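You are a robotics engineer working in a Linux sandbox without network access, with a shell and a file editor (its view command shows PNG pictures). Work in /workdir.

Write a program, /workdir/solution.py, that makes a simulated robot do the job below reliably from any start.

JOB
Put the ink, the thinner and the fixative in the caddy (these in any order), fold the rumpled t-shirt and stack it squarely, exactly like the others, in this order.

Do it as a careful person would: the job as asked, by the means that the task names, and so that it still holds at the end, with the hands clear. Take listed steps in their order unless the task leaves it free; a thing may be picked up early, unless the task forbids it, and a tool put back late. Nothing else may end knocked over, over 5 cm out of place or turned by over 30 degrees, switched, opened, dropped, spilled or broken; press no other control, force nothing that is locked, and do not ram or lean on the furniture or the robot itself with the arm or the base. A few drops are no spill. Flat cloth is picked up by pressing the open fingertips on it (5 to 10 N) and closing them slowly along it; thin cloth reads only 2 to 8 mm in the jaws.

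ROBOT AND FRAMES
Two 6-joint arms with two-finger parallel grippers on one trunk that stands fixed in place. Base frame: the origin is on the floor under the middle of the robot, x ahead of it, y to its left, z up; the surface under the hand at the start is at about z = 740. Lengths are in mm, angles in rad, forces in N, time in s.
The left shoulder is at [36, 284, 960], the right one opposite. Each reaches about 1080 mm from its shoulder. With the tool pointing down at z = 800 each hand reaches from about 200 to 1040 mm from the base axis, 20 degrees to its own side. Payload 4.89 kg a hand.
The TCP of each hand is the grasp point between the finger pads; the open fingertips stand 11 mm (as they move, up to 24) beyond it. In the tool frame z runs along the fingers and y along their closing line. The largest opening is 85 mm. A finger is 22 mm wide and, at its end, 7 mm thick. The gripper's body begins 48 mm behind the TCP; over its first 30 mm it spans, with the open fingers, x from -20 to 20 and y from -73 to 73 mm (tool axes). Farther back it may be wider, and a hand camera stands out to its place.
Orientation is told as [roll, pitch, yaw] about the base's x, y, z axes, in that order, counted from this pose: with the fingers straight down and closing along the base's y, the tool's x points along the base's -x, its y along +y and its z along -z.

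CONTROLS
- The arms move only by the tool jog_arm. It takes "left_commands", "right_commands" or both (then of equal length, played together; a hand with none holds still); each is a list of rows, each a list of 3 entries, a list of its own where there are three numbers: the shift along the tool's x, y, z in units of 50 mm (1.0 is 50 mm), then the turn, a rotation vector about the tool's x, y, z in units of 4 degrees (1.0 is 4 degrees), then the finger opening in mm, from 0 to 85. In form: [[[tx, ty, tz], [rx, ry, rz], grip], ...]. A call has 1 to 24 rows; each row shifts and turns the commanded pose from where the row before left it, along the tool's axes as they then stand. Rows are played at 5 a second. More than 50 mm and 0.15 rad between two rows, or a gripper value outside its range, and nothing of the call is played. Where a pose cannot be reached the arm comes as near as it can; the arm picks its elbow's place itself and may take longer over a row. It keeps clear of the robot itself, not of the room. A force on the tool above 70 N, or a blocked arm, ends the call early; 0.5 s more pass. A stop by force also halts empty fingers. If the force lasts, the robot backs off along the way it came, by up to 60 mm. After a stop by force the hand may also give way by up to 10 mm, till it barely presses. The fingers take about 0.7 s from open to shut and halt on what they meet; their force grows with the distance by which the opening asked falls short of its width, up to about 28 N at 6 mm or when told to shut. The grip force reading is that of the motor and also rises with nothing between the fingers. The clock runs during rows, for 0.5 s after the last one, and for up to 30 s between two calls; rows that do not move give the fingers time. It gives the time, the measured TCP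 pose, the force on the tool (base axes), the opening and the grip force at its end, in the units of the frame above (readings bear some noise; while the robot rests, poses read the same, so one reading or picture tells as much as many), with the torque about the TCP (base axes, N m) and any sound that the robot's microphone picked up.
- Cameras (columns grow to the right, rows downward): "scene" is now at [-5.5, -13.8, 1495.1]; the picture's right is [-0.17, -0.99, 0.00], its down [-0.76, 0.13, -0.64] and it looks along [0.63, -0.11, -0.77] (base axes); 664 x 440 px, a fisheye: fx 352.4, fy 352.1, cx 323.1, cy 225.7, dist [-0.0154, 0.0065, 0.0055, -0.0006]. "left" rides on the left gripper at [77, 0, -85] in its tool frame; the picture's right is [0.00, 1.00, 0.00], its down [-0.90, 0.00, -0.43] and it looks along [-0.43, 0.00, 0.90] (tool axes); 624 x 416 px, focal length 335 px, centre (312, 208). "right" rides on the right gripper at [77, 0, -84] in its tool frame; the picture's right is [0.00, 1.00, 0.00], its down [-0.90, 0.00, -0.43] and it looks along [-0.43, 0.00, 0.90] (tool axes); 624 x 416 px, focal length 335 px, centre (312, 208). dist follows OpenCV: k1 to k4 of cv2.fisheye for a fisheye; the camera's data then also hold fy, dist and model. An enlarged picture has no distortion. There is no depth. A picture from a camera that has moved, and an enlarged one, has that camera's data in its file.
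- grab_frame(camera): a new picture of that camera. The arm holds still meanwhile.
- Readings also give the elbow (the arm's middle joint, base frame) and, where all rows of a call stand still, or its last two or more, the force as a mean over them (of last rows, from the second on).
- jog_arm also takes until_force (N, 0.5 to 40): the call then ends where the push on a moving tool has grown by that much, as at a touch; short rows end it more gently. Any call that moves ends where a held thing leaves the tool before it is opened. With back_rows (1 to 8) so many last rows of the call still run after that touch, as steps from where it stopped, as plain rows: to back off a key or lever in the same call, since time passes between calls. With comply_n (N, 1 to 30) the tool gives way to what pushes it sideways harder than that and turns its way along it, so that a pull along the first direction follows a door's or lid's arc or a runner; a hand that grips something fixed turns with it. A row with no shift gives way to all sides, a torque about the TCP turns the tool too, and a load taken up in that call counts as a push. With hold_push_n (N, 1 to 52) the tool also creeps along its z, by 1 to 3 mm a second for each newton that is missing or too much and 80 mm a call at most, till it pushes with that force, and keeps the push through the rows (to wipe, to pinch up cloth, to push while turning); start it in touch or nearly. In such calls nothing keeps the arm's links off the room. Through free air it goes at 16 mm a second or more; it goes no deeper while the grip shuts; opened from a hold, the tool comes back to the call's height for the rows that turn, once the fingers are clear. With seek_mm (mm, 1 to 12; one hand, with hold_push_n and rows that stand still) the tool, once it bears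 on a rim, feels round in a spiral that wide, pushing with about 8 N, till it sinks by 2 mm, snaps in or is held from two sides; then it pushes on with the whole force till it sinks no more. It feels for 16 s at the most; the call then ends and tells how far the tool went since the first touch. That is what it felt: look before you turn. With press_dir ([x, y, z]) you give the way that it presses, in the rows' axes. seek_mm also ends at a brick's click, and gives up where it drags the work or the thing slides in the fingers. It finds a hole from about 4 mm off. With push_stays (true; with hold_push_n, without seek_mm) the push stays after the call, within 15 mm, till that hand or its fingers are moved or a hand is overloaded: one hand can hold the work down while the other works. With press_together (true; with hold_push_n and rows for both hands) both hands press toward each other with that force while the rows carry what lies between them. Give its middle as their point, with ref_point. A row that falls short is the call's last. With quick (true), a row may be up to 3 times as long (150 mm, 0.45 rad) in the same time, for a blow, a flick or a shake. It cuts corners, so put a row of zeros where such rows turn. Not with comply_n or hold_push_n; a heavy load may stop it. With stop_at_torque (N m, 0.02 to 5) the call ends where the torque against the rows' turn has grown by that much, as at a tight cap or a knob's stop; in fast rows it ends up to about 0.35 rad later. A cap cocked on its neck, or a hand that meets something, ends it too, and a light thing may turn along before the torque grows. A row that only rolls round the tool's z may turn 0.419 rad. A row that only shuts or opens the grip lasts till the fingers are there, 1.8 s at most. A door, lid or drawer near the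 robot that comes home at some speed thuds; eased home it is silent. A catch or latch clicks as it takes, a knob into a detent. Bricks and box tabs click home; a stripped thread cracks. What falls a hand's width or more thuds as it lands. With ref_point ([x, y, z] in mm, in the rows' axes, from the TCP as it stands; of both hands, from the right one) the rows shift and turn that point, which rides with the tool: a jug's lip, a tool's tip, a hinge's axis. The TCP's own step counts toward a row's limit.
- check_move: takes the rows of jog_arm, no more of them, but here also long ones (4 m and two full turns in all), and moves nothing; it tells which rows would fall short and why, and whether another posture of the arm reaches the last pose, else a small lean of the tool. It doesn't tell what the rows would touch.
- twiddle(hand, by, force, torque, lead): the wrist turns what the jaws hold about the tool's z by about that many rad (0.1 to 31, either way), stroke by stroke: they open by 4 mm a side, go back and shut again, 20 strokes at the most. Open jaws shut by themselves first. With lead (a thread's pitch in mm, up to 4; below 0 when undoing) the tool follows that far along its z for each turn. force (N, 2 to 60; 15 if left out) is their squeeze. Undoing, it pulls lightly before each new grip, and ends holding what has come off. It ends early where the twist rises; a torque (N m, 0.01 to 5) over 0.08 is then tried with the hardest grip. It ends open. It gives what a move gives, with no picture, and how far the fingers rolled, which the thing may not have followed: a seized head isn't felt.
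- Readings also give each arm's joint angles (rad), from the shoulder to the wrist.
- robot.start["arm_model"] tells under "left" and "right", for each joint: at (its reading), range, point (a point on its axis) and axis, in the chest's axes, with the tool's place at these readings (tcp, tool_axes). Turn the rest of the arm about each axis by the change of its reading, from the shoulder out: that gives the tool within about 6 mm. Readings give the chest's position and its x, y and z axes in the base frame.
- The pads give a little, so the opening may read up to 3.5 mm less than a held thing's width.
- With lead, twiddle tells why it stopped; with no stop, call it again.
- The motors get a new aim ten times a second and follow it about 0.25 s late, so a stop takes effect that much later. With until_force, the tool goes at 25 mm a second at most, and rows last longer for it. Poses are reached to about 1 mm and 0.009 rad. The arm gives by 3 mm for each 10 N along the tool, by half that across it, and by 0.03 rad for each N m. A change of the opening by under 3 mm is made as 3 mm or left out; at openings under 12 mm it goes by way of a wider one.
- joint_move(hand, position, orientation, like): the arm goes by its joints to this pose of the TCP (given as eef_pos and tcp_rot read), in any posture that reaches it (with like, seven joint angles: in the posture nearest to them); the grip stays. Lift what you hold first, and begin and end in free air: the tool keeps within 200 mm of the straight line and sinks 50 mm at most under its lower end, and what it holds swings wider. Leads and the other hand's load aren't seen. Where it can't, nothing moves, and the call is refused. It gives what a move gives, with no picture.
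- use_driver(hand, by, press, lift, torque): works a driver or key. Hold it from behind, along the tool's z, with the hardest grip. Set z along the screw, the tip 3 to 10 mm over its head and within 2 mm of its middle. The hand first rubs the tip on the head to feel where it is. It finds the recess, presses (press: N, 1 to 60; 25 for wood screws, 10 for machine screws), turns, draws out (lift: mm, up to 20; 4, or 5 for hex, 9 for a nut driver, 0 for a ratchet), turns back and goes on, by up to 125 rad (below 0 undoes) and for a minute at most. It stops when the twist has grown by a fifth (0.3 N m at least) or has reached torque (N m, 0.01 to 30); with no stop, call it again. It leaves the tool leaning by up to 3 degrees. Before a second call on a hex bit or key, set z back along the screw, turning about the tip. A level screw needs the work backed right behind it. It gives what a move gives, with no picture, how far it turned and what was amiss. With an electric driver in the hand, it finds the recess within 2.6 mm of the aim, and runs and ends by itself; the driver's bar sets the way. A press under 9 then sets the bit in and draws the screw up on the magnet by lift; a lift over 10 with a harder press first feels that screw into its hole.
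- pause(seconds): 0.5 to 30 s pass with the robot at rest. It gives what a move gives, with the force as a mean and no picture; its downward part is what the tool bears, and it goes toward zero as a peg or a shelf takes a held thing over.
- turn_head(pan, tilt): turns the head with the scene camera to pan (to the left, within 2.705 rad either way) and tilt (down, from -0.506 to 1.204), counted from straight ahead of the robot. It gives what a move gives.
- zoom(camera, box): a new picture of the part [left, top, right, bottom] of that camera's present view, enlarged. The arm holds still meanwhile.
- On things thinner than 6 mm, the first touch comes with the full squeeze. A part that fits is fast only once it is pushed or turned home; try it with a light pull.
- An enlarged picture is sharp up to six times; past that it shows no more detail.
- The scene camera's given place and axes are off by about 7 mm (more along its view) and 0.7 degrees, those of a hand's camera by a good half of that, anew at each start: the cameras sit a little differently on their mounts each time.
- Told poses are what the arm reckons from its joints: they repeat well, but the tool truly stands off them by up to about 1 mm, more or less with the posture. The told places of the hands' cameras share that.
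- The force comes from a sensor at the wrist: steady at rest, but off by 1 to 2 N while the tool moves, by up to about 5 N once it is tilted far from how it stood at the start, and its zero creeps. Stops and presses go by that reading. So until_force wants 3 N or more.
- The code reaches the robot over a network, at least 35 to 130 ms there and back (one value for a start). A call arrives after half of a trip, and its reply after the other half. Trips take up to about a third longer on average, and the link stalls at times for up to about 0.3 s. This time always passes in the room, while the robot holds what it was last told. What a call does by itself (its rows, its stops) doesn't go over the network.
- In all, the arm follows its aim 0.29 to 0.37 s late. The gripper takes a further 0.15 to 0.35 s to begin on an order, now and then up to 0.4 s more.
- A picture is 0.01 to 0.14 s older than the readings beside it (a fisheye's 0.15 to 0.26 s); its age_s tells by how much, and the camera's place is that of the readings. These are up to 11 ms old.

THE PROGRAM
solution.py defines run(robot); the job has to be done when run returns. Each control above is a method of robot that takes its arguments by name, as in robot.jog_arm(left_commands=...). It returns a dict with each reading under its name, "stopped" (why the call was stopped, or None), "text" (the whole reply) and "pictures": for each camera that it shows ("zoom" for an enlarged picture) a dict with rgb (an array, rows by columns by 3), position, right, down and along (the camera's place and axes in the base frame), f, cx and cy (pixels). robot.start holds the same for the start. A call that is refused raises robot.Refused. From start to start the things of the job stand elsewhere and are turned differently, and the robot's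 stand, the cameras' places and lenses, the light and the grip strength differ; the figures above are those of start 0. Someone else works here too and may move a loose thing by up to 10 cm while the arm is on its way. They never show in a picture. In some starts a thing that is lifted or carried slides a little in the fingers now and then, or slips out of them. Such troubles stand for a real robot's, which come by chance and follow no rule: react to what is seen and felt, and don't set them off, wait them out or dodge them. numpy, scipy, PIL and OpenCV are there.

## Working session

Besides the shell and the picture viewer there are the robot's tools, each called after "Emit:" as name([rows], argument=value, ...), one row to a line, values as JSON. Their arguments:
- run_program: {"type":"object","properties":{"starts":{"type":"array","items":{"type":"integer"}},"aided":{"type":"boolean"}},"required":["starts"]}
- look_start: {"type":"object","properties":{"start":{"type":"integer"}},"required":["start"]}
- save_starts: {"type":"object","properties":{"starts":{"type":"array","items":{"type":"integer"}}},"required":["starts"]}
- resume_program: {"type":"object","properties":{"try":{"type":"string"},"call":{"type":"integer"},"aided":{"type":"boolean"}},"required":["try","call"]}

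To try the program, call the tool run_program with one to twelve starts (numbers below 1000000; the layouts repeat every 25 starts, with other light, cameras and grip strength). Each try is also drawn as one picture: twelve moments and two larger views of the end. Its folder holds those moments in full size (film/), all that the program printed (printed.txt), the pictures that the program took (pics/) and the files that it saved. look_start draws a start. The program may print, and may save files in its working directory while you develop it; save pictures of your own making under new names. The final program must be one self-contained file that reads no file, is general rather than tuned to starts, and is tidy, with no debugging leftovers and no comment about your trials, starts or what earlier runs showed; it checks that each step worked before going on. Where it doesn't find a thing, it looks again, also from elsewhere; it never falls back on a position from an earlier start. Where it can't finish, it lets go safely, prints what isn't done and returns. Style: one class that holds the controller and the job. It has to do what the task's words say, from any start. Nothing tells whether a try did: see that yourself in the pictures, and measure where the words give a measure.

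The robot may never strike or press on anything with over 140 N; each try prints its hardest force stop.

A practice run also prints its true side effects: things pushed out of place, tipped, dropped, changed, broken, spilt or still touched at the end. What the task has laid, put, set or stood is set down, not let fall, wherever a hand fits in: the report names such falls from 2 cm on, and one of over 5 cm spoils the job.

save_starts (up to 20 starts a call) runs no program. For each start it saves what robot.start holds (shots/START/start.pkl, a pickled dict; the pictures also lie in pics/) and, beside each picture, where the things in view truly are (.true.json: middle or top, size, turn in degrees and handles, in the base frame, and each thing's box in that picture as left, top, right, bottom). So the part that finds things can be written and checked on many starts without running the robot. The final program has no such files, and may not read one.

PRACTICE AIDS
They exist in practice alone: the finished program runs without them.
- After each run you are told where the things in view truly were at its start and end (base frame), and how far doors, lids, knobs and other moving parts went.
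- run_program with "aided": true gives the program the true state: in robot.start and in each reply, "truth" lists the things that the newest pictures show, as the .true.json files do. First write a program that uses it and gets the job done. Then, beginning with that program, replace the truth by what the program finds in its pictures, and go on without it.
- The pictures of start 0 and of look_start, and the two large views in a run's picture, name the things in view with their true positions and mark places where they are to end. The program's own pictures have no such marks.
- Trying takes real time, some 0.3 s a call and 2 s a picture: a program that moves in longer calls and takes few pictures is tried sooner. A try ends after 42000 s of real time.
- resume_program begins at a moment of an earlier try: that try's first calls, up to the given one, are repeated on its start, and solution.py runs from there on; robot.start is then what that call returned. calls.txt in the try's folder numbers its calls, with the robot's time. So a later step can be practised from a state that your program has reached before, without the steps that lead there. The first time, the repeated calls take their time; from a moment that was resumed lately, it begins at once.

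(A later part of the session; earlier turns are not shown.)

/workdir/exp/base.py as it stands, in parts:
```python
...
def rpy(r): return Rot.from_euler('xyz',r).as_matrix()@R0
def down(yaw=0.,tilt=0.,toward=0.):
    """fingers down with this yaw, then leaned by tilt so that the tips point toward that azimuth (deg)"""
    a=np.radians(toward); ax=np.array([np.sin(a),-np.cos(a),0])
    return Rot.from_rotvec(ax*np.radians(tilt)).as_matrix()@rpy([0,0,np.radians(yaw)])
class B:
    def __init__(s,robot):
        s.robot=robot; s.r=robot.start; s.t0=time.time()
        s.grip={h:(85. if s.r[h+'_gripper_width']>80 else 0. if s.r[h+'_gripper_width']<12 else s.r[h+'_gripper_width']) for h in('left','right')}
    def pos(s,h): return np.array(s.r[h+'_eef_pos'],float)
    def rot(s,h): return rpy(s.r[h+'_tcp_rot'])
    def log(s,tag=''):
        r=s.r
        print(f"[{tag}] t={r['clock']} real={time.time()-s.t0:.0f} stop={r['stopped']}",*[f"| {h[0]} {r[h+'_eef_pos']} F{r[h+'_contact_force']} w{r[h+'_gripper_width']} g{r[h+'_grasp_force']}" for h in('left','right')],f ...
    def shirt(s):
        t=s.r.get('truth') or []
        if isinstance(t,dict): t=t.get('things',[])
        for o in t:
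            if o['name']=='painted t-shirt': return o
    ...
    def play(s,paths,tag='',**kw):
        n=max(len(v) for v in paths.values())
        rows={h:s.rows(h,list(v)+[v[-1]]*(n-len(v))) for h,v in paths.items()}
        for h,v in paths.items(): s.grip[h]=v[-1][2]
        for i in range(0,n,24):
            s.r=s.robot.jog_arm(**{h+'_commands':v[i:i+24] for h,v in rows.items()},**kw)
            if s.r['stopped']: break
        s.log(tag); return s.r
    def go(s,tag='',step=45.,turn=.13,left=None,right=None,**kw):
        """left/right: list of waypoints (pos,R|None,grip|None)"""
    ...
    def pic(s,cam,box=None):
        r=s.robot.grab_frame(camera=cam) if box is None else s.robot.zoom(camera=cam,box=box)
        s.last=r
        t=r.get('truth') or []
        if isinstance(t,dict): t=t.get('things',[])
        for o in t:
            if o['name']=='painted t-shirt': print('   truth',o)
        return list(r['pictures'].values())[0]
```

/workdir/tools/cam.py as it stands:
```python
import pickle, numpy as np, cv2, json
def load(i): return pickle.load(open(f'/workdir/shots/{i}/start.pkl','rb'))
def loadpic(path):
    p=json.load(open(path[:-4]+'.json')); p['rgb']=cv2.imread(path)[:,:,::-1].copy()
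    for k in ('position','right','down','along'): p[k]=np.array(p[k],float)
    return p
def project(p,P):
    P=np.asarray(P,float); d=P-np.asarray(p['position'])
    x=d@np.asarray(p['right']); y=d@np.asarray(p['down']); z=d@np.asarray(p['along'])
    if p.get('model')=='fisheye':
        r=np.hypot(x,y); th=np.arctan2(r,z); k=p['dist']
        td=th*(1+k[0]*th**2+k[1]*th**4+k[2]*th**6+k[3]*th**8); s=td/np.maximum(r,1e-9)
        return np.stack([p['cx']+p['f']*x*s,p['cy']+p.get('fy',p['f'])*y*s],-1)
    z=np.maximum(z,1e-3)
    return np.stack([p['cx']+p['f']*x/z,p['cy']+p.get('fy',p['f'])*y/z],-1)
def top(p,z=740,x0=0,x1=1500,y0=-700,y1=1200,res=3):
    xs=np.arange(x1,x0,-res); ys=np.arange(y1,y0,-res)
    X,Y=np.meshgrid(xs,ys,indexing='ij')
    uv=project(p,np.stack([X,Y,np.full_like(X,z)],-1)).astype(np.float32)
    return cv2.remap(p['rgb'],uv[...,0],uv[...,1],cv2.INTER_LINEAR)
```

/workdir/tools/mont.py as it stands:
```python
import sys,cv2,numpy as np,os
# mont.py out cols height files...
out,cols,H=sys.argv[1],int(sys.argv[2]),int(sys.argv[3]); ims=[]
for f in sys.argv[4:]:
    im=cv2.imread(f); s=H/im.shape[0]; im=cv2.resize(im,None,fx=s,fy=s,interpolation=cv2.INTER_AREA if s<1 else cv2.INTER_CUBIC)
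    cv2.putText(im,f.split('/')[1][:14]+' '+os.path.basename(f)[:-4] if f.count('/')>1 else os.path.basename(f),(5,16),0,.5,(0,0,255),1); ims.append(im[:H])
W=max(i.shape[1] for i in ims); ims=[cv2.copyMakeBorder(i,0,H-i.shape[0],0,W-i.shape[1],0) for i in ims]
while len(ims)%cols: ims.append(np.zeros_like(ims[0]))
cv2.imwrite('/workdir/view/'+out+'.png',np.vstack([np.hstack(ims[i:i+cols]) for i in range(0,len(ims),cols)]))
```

```bash
cd /workdir; grep '^\[' runs/005_start0/printed.txt | cut -c1-200; ls runs/005_start0/pics runs/005_start1/pics | grep png | tr '\n' ' '; R=runs/005_start; python3 tools/mont.py m 3 560 $(ls ${R}0/pics/*zoom.png ${R}1/pics/*zoom.png ${R}6/pics/*zoom.png) $(ls ${R}0/pics/*left.png | tail -2) $(ls ${R}0/pics/*right.png | tail -1)
```

```text
[cal] t=3.4 real=7 stop=None | l [499.9, 350.3, 772.5] F[0.2, 0.1, 1.1] w85.2 g0.0 | r [565.6, -260.3, 1079.2] F[-0.2, 0.1, -0.1] w85.2 g0.0
[touch85] t=5.4 real=12 stop=stopped in row 7 (left hand): the force on the tool changed by as much as was asked; the commanded pose now lies on the row's line, as far along as the tool got | l [500.1
[cal] t=6.7 real=18 stop=None | l [499.9, 349.4, 772.2] F[0.5, -0.6, 0.7] w60.3 g0.0 | r [565.5, -260.2, 1079.2] F[0.2, -0.1, -0.2] w85.2 g0.0
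[touch60] t=8.3 real=22 stop=stopped in row 5 (left hand): the force on the tool changed by as much as was asked; the commanded pose now lies on the row's line, as far along as the tool got | l [499.6
[cal] t=10.0 real=27 stop=None | l [500.0, 350.6, 771.6] F[0.0, 0.1, 0.5] w40.5 g0.0 | r [565.5, -260.5, 1079.2] F[-0.1, 0.3, -0.1] w85.2 g0.1
[touch40] t=11.5 real=31 stop=stopped in row 4 (left hand): the force on the tool changed by as much as was asked; the commanded pose now lies on the row's line, as far along as the tool got | l [500.
[cal] t=13.2 real=37 stop=None | l [499.9, 349.4, 772.0] F[0.0, -0.2, 0.6] w25.2 g0.1 | r [565.5, -260.2, 1079.2] F[-0.2, 0.2, -0.1] w85.2 g0.0
[touch25] t=14.6 real=41 stop=stopped in row 4 (left hand): the force on the tool changed by as much as was asked; the commanded pose now lies on the row's line, as far along as the tool got | l [499.
[cal] t=16.4 real=46 stop=None | l [500.2, 349.8, 772.1] F[-0.1, -0.2, 0.7] w10.5 g0.1 | r [565.6, -260.5, 1079.2] F[-0.2, 0.1, 0.1] w85.2 g0.0
[touch10] t=17.8 real=51 stop=stopped in row 4 (left hand): the force on the tool changed by as much as was asked; the commanded pose now lies on the row's line, as far along as the tool got | l [500.
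[cal] t=19.5 real=57 stop=None | l [499.6, 350.4, 772.0] F[0.7, 0.4, 0.3] w0.0 g20.7 | r [565.5, -260.2, 1079.2] F[-0.3, 0.2, 0.1] w85.2 g0.1
[touch0] t=20.9 real=62 stop=stopped in row 4 (left hand): the force on the tool changed by as much as was asked; the commanded pose now lies on the row's line, as far along as the tool got | l [499.7
[up] t=22.6 real=67 stop=None | l [500.0, 349.8, 950.1] F[0.1, -0.4, -0.2] w0.0 g20.6 | r [565.5, -260.3, 1079.1] F[-0.3, 0.3, -0.2] w85.2 g0.1
[over] t=28.0 real=137 stop=None | l [816.2, 65.5, 764.7] F[0.7, -0.8, 3.2] w36.0 g0.0 | r [846.7, -154.1, 766.8] F[-0.6, -0.2, 3.3] w36.0 g0.1
[press] t=29.9 real=226 stop=None | l [816.3, 65.4, 764.4] F[0.2, -0.1, 6.7] w36.0 g0.4 | r [846.8, -154.0, 766.1] F[0.0, -0.6, 6.6] w36.3 g0.7
[close] t=37.6 real=466 stop=None | l [817.2, 65.7, 765.7] F[1.6, 0.3, 7.5] w3.3 g27.6 | r [847.1, -153.8, 767.6] F[0.7, 0.9, 6.4] w3.9 g8.0
[lift] t=41.0 real=534 stop=None | l [701.8, 94.0, 1097.9] F[0.0, -0.3, -0.6] w3.3 g27.8 | r [702.5, -182.0, 1097.3] F[1.5, -0.3, -0.9] w3.6 g7.1
[carry] t=44.0 real=593 stop=None | l [618.2, 329.5, 1220.2] F[0.5, 0.8, -0.8] w2.7 g27.7 | r [619.5, -50.5, 1219.6] F[2.9, -0.5, -1.5] w3.6 g7.0
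[wide] t=45.4 real=618 stop=None | l [620.2, 350.1, 1219.9] F[0.0, -0.3, -0.5] w2.7 g26.9 | r [619.8, -70.5, 1220.4] F[3.2, 0.4, -1.8] w3.6 g6.6
[wide] t=46.6 real=637 stop=None | l [619.9, 365.4, 1220.1] F[0.0, -0.2, -0.5] w2.7 g27.7 | r [620.4, -84.7, 1220.5] F[2.7, 0.4, -1.5] w3.6 g6.7
000_left.png 000_right.png 000_scene.png 020_right.png 021_left.png 026_scene.png 028_scene.png 030_scene.png 032_scene.png 033_zoom.png 034_left.png 035_right.png 000_left.png 000_right.png 000_scene.png 004_right.png 005_left.png 010_scene.png 012_scene.png 014_scene.png 016_scene.png 017_zoom.png 018_left.png 019_right.png 
```

View /workdir/view/m.png

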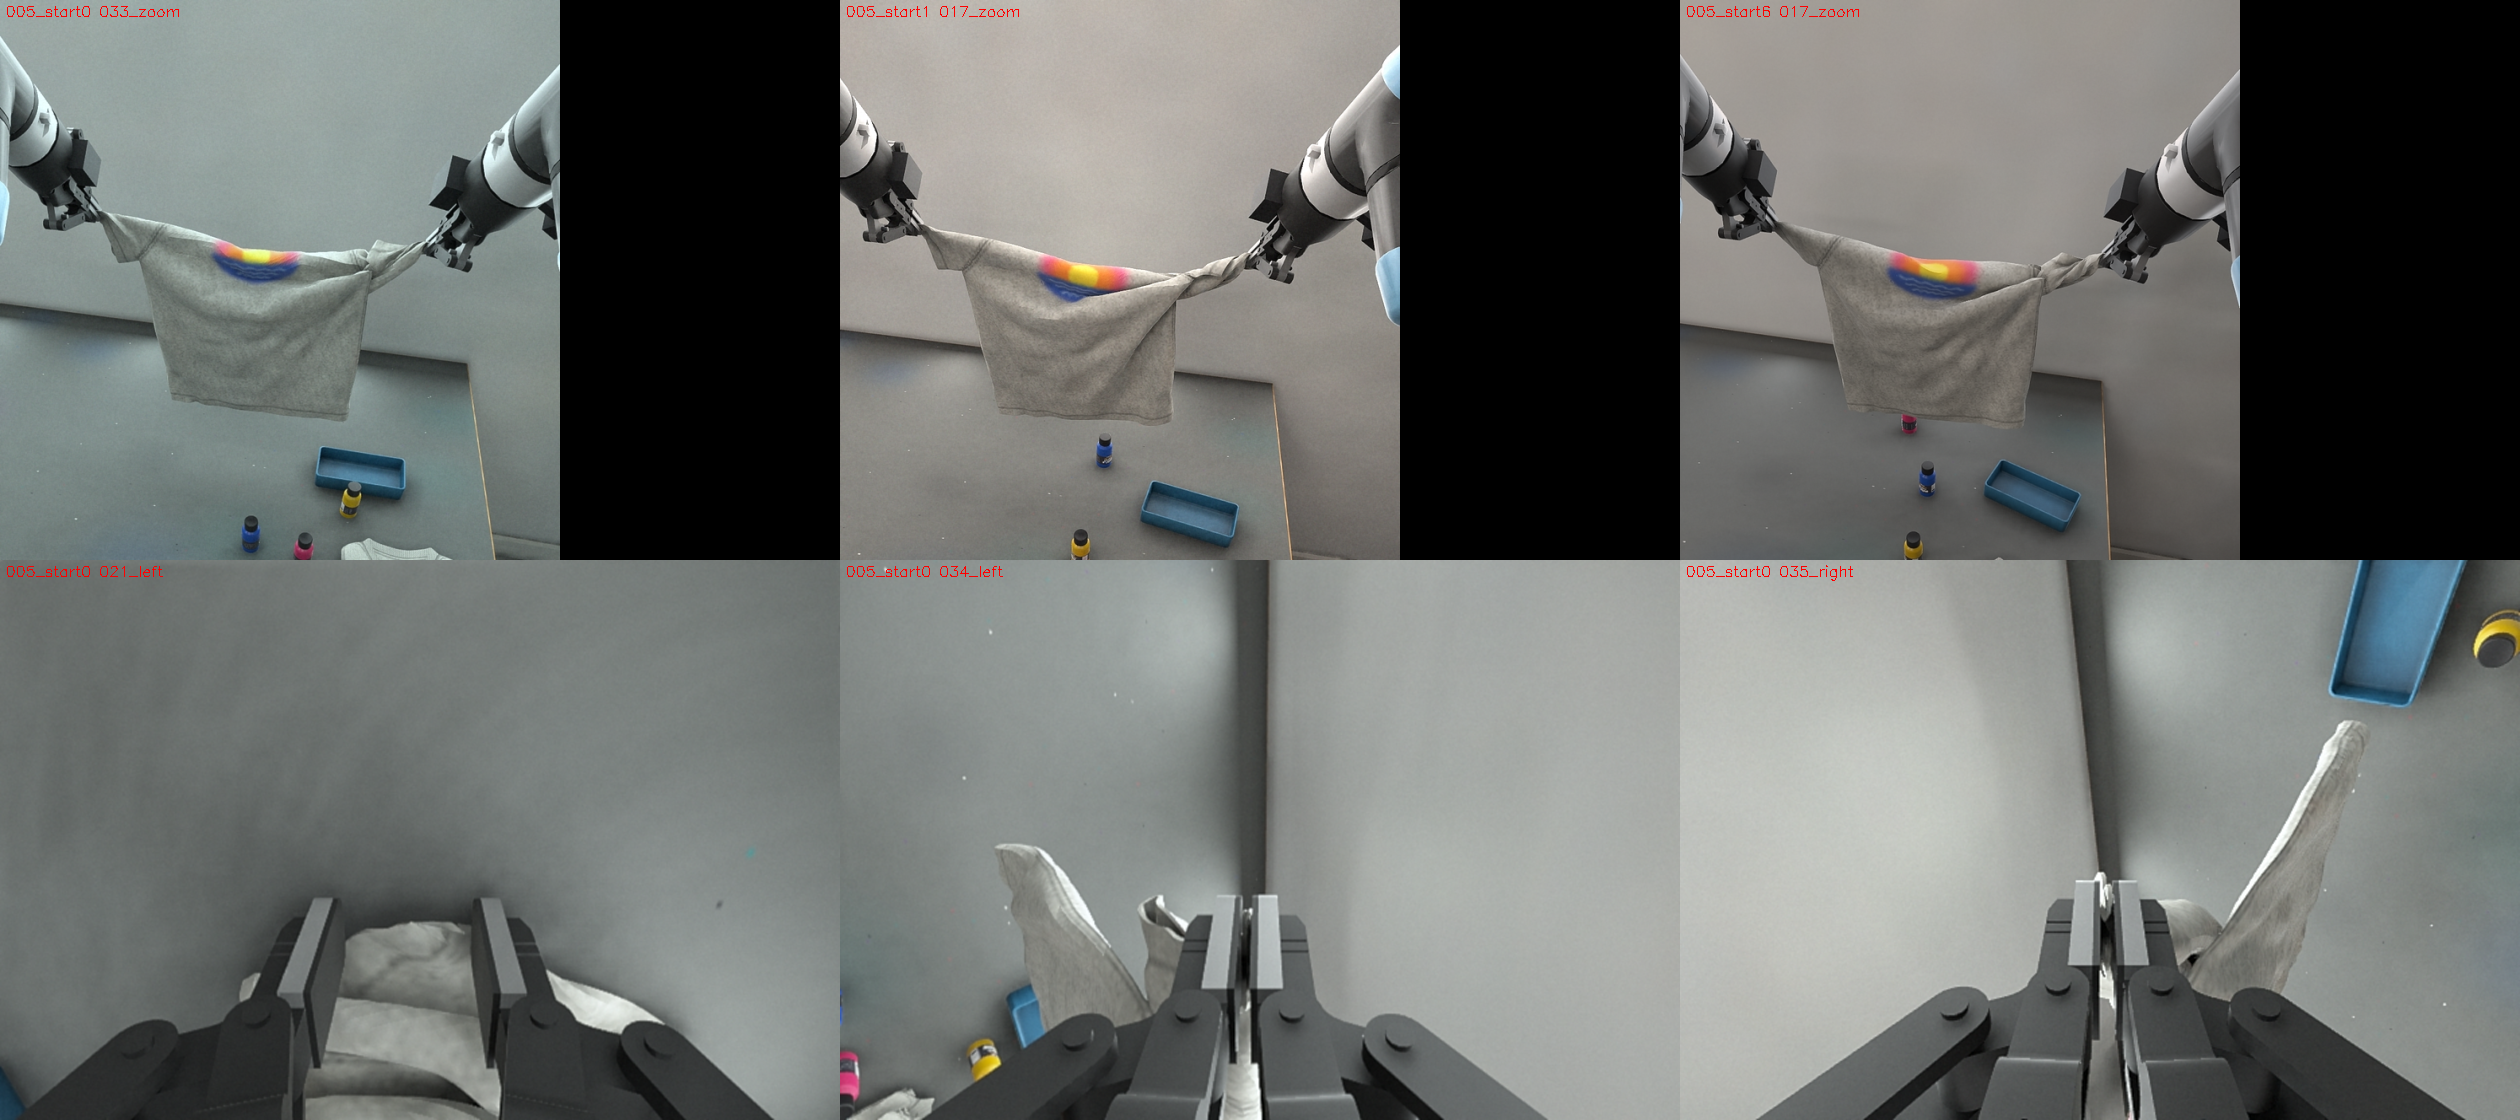

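```bash
cd /workdir; grep '^\[touch' runs/005_start0/printed.txt | sed 's/stop=.*got//' | cut -c1-120; grep -A24 '^\[over' runs/005_start0/printed.txt | grep -E 'joint|rot' ; cat runs/005_start1/calls.txt | tr '\n' ';'; grep '^\[' runs/005_start1/printed.txt | cut -c1-170|head -4
```

```text
[touch85] t=5.4 real=12  | l [500.1, 350.4, 750.5] F[1.0, 0.6, 0.6] w85.2 g0.4 | r [565.5, -260.4, 1079.2] F[-0.1, 0.3, 
[touch60] t=8.3 real=22  | l [499.6, 349.3, 758.5] F[0.2, -0.1, 2.0] w60.3 g0.1 | r [565.5, -260.4, 1079.2] F[0.1, -0.2,
[touch40] t=11.5 real=31  | l [500.4, 350.5, 762.3] F[0.2, -0.3, 1.4] w40.5 g0.1 | r [565.5, -260.4, 1079.1] F[-0.2, 0.5
[touch25] t=14.6 real=41  | l [499.6, 349.8, 763.6] F[0.7, -0.3, 1.5] w25.2 g0.0 | r [565.5, -260.4, 1079.1] F[-0.1, 0.1
[touch10] t=17.8 real=51  | l [500.1, 349.7, 764.0] F[0.3, -0.1, 0.9] w10.5 g0.6 | r [565.5, -260.4, 1079.1] F[-0.3, 0.1
[touch0] t=20.9 real=62  | l [499.7, 350.5, 763.7] F[0.8, -0.8, 1.3] w0.0 g19.8 | r [565.5, -260.4, 1079.1] F[0.0, 0.3, 
left_tcp_rot: [-0.002, 0.003, -1.578]
left_joint angles: [0.278, 1.052, 0.0, 0.949, 2.0, 1.573, -1.3]
right_tcp_rot: [-0.002, 0.002, 1.91]
right_joint angles: [0.164, 1.033, 0.0, 0.983, 2.019, 1.573, -1.744]
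left joints allow a turn about the tool's z of: [1.745, -4.363]
right joints allow a turn about the tool's z of: [4.712, -1.222]
1 1.2 s turn_head;2 6.3 s jog_arm;3 6.4 s grab_frame;4 6.4 s grab_frame;5 8.2 s jog_arm;6 16.1 s jog_arm;7 18.6 s jog_arm;8 18.7 s grab_frame;9 21.0 s jog_arm;10 21.1 s grab_frame;11 22.4 s jog_arm;12 22.5 s grab_frame;13 23.6 s jog_arm;14 23.7 s grab_frame;15 23.7 s zoom;16 23.8 s grab_frame;17 23.9 s grab_frame;[over] t=6.3 real=31 stop=None | l [725.8, -5.4, 766.3] F[0.2, 0.3, 1.7] w36.4 g0.1 | r [837.4, -197.8, 766.6] F[0.4, -0.8, 2.7] w36.4 g0.1
[press] t=8.2 real=103 stop=None | l [726.3, -5.7, 765.2] F[-0.8, 1.9, 6.5] w36.4 g0.7 | r [838.6, -197.0, 765.5] F[0.9, 0.3, 6.4] w36.8 g0.9
[close] t=16.1 real=394 stop=None | l [726.6, -6.5, 766.7] F[1.7, -0.3, 7.3] w3.6 g6.4 | r [838.6, -196.6, 767.4] F[1.5, 2.0, 6.6] w3.6 g12.4
[lift] t=18.6 real=452 stop=None | l [700.9, 21.2, 1096.6] F[1.2, -0.1, 0.4] w3.6 g6.7 | r [700.7, -226.5, 1095.6] F[-0.4, -0.1, -1.2] w3.6 g11.5
```

```bash
cd /workdir; python3 - <<'E'
s=open('exp/base.py').read()
s=s.replace("class B:","""SIDE={'left':1.,'right':-1.}
def ik(h,p,R):
    '''joint angles and spare reach (mm)'''
    s=SIDE[h]; z=R[:,2]; w=np.asarray(p,float)-242*z-np.array([60,420*s,960.])
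    d=np.hypot(w[0],w[1])
    if d<150: return None,-999
    az=np.arctan2(w[1],w[0])+s*np.arcsin(134/d)
    f=np.array([np.cos(az),np.sin(az),0]); l=np.array([-f[1],f[0],0])
    a=np.cross(z,l); a/=np.linalg.norm(a)
    k=w-100*a; r,hh=k@f,k[2]; D=np.hypot(r,hh)
    q3=np.arccos(np.clip((D*D-425**2-392**2)/(2*425*392),-1,1))
    q1=np.arctan2(r,hh)-np.arctan2(392*np.sin(q3),425+392*np.cos(q3))
    q4=q1+q3+np.arctan2(a[2],a@f); q5=np.arccos(np.clip(-s*z@l,-1,1))
    q6=s*np.arctan2(-R[:,1]@a,-R[:,0]@a)
    return np.array([-s*az,q1,0,q3,q4,q5,q6]),817-D
def lean(h,p,yaw,spare=12,least=0):
    p=np.asarray(p,float); t=np.degrees(np.arctan2(p[1]-420*SIDE[h],p[0]-60))+8*SIDE[h]
    for k in range(least,76,2):
        R=down(yaw,k,t)
        if ik(h,p,R)[1]>=spare: break
    return R
TIP=lambda g:np.interp(g,[0,10,25,40,60,85],[24.1,24.2,24.,22.6,19.,10.7])
LOG=open('log.txt','w')
def say(*a): print(*a,file=LOG,flush=True)
class B:""")
s=s.replace("""print(f"[{tag}] t=""","""say(f"[{tag}] t=""").replace("for h in('left','right')],flush=True)","for h in('left','right')])")
s=s.replace("if o['name']=='painted t-shirt': print('   truth',o)","if o['name']=='painted t-shirt': s.T=o; say('   truth',{k:o[k] for k in('own_corners','neck','top_z','lies_open')})")
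open('exp/base.py','w').write(s)
E
python3 - <<'E'
import os; os.chdir('/tmp')
exec(open('/workdir/exp/base.py').read())
np.set_printoptions(precision=3)
print(ik('left',[522.3, 202.7, 1014.4],down(0)))
print(ik('right',[790.3, -41.2, 999.6],rpy([-0.005, -0.349, 0.002])),[0.351, 0.67, 0.0, 1.154, 2.152, 1.693, 0.33])
print(ik('right',[846.7, -154.1, 766.8],rpy([0,0,1.91])),[0.164, 1.033, 0.0, 0.983, 2.019, 1.573, -1.744])
print(ik('left',[816.2, 65.5, 764.7],rpy([0,0,-1.578])),[0.278, 1.052, 0.0, 0.949, 2.0, 1.573, -1.3])
print(ik('right',[804.7, -41.8, 1096.0],down(0)))
E
```

```text
(array([0.174, 0.053, 0.   , 1.851, 1.903, 1.571, 0.174]), np.float64(324.8103944585171))
(array([0.351, 0.672, 0.   , 1.152, 2.151, 1.693, 0.33 ]), np.float64(131.52811556626864)) [0.351, 0.67, 0.0, 1.154, 2.152, 1.693, 0.33]
(array([ 0.164,  1.035,  0.   ,  0.979,  2.014,  1.571, -1.746]), np.float64(95.8083488718571)) [0.164, 1.033, 0.0, 0.983, 2.019, 1.573, -1.744]
(array([ 0.277,  1.05 ,  0.   ,  0.955,  2.005,  1.571, -1.301]), np.float64(91.14629008040333)) [0.278, 1.052, 0.0, 0.949, 2.0, 1.573, -1.3]
(array([0.309, 1.09 , 0.   , 0.   , 1.09 , 1.571, 0.309]), np.float64(-0.10382758439880035))
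```

Emit:
save_starts(starts=[44,69,94,119,144,169,194,219,244,269,294])

```text
shots/44: start.pkl, pics/000_scene.true.json, pics/000_right.true.json, pics/000_left.true.json
shots/69: start.pkl, pics/000_scene.true.json, pics/000_right.true.json, pics/000_left.true.json
shots/94: start.pkl, pics/000_scene.true.json, pics/000_right.true.json, pics/000_left.true.json
shots/119: start.pkl, pics/000_scene.true.json, pics/000_right.true.json, pics/000_left.true.json
shots/144: start.pkl, pics/000_scene.true.json, pics/000_right.true.json, pics/000_left.true.json
shots/169: start.pkl, pics/000_scene.true.json, pics/000_right.true.json, pics/000_left.true.json
shots/194: start.pkl, pics/000_scene.true.json, pics/000_right.true.json, pics/000_left.true.json
shots/219: start.pkl, pics/000_scene.true.json, pics/000_right.true.json, pics/000_left.true.json
shots/244: start.pkl, pics/000_scene.true.json, pics/000_right.true.json, pics/000_left.true.json
shots/269: start.pkl, pics/000_scene.true.json, pics/000_right.true.json, pics/000_left.true.json
shots/294: start.pkl, pics/000_scene.true.json, pics/000_right.true.json, pics/000_left.true.json
```

```bash
cd /workdir; cat > tools/sig.py <<'E'
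import sys,pickle
print('SIG=',[pickle.load(open(f'/workdir/shots/{i}/start.pkl','rb'))['left_eef_pos'] for i in sys.argv[1:]])
print('''def variant(robot): return int(np.argmin([np.abs(np.array(s)-robot.start['left_eef_pos']).sum() for s in SIG]))''')
E
cat > exp/e3.py <<'E'
Z=np.array([0,0,1.])
def P(p,z): return np.array([p[0],p[1],float(z)])
def pinch(b,G,slow,op=36,dz=0.5):
    """G: hand -> (xy,R)"""
    b.go('down',**{h:[(P(p,800),R,op),(P(p,740+TIP(op)+dz),)] for h,(p,R) in G.items()})
    zc=740+24.1+dz
    if slow:
        b.play({h:[(P(p,740+TIP(g)+dz+.02*i),R,g) for i,g in enumerate(np.linspace(op,0,7)[1:].tolist()+[0,0])] for h,(p,R) in G.items()},'slow')
    else:
        b.play({h:[(P(p,zc+.1*i),R,0) for i in range(3)] for h,(p,R) in G.items()},'quick')
def look(b):
    b.pic('scene'); b.pic('scene',[170,70,470,370])
def run(robot):
    b=B(robot); k=variant(robot); slow=k%2; mode=k//2%3; other=k//6
    say('variant',k,slow,mode,other)
    o=b.shirt(); c=np.array(o['centre'],float); n=np.array(o['neck'])-c; a=np.arctan2(n[1],n[0])
    H=lambda x,y:np.array([c[0]+x*np.cos(a)-y*np.sin(a),c[1]+x*np.sin(a)+y*np.cos(a),0])
    b.r=robot.turn_head(pan=0.42,tilt=0.85)
    A=H(98,-32) if other else H(76,-84); Bp=H(-84,69)
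    RA=down(np.degrees(a)+148); RB=lean('left',P(Bp,765),np.degrees(a)-52)
    b.go('over',right=(A+[0,-30,900],RA,36),left=(Bp+[0,30,900],RB,36))
    pinch(b,{'right':(A,RA),'left':(Bp,RB)},slow)
    yc=310; w=222
    def pair(x,z,w,g=None): return dict(right=([x,yc-w,z],lean('right',[x,yc-w,z],90),g),left=([x,yc+w,z],lean('left',[x,yc+w,z],-90),g))
    def seq(*L): return {h:[q[h] for q in L] for h in('left','right')}
    m=(A+Bp)/2
    b.go('lift',**seq(dict(right=(A+[0,-10,830],),left=(Bp+[0,10,830],)),
        dict(right=([700,A[1]-20,1100],lean('right',[700,A[1]-20,1100],90)),left=([700,Bp[1]+100,1100],lean('left',[700,Bp[1]+100,1100],-90))),
        pair(330,1130,w)))
    look(b)
    b.go('lay1',**seq(pair(345,1085,w),pair(690,775,w),pair(720,770,w)))
    b.go('open',**seq(pair(721,770,w,40),pair(722,772,w,40),pair(722,774,w,40),pair(722,900,w+60,40)))
    look(b)
    C=np.array(b.T['own_corners'],float); hl,hr=sorted(C[:2],key=lambda q:-q[1]); e=(hl-hr)[:2]; e=np.append(e/np.linalg.norm(e),0); u=np.array([e[1],-e[0],0])
    yaw=np.degrees(np.arctan2(u[1],u[0]))
    if mode==1: hl,hr=hl-u*14,hr-u*14
    if mode==2: hl,hr=hl-u*14-e*55,hr-u*14+e*55
    w=np.linalg.norm((hl-hr)[:2])/2; say('hem half',w)
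    G={'left':(hl,down(yaw-90)),'right':(hr,down(yaw+90))}
    b.go('over',**{h:(P(p,860),R,36) for h,(p,R) in G.items()})
    pinch(b,G,slow)
    w=(95 if mode==2 else 150)-4
    b.go('lift2',**seq({h:(P(p,800),) for h,(p,R) in G.items()},pair(520,1240,w),pair(310,1260,w)))
    look(b)
    b.go('lay2',**seq(pair(320,1200,w),pair(750,780,w),pair(790,770,w)))
    look(b)
    if mode<2:
        for h,s in(('right',-1),('left',1)):
            f=lambda d,z,g=None:([790,yc+s*d,z],lean(h,[790,yc+s*d,z],-90*s),g)
            b.go('hemfold',**{h:[f(130,805),f(92,822),f(55,805),f(36,774),f(36,775,30),f(36,776,30),f(36,777,30),f(36,830,30),([700,yc+s*330,950],down(-90*s),36)]})
    else:
        b.go('open',**seq(pair(791,770,w,40),pair(792,772,w,40),pair(792,774,w,40),pair(760,900,w+200,40)))
    look(b)
    C=np.array(b.T['own_corners'],float); sl,sr=sorted(C[2:],key=lambda q:-q[1])
    G={'left':(sl,down(0 if other else -90)),'right':(sr,down(0 if other else 90))}
    b.go('over',**{h:(P(p,860),R,36) for h,(p,R) in G.items()})
    pinch(b,G,slow)
    for h,s in(('right',-1),('left',1)):
        p=G[h][0]; r=abs(p[1]-yc)-92
        if r<20: r=20
        W=[([p[0],yc+s*(92+r*np.cos(t)),772+.8*r*np.sin(t)],) for t in np.linspace(0,np.pi,7)[1:]]
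        q=np.array(W[-1][0])
        b.go('sleevefold',**{h:W+[(q+Z*i,None,30) for i in(1,2,3)]+[(q+Z*70,),([550,yc+s*400,980],)]})
        look(b)
    print('done',k)
E
(cat exp/base.py; python3 tools/sig.py 19 44 69 94 119 144 169 194 219 244 269 294; cat exp/e3.py) > solution.py
cat > tools/fake.py <<'E'
"""kinematic dry run: python3 tools/fake.py START  (no cloth; checks row limits, reach and sums robot time)"""
import sys,os,pickle,json,numpy as np
os.chdir('/tmp'); sys.path.insert(0,'/workdir')
import importlib; S=importlib.import_module('solution')
from scipy.spatial.transform import Rotation as Rot
class F:
    class Refused(Exception): pass
    def __init__(s,i,shirt=None):
        s.start=pickle.load(open(f'/workdir/shots/{i}/start.pkl','rb'))
        s.start['truth']=json.load(open(f'/workdir/shots/{i}/pics/000_scene.true.json'))['things']; s.r=dict(s.start); s.n=0
    def turn_head(s,**k): return s.r
    def grab_frame(s,**k):
        r=dict(s.r); r['truth']=[{'name':'painted t-shirt','own_corners':[[380,460,741],[380,160,741],[430,530,741],[430,90,741]],'neck':[350,310,741],'top_z':0,'lies_open':1}]; return r
    zoom=grab_frame
    def jog_arm(s,**k):
        r=dict(s.r); s.n+=1
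        for h in('left','right'):
            rows=k.get(h+'_commands')
            if not rows: continue
            assert len(rows)<=24; n=len(rows)
            p=np.array(r[h+'_eef_pos']); R=S.rpy(r[h+'_tcp_rot'])
            for t,w,g in rows:
                m=3 if k.get('quick') else 1
                assert np.linalg.norm(t)<=m and np.linalg.norm(w)*np.radians(4)<=.15*m and 0<=g<=85,(t,w,g)
                p=p+R@np.array(t)*50; R=R@Rot.from_rotvec(np.array(w)*np.radians(4)).as_matrix()
                q,sp=S.ik(h,p,R)
                if sp<3 or abs(q[6])>3.0 or q[3]>2.8: print('call',s.n,h,'reach',p,round(sp),q)
            r[h+'_eef_pos']=p.round(1).tolist(); r[h+'_tcp_rot']=Rot.from_matrix(R@S.R0).as_euler('xyz').tolist(); r[h+'_gripper_width']=g
        r['clock']=round(r['clock']+n*.2+.6,1); s.r=r; return r
for i in sys.argv[1:]:
    f=F(i); S.run(f); print(i,'calls',f.n,'clock',f.r['clock'])
E
python3 tools/fake.py 19 144 294
```

```text
done 0
19 calls 21 clock 57.0
done 5
144 calls 20 clock 54.8
done 11
294 calls 20 clock 56.0
```

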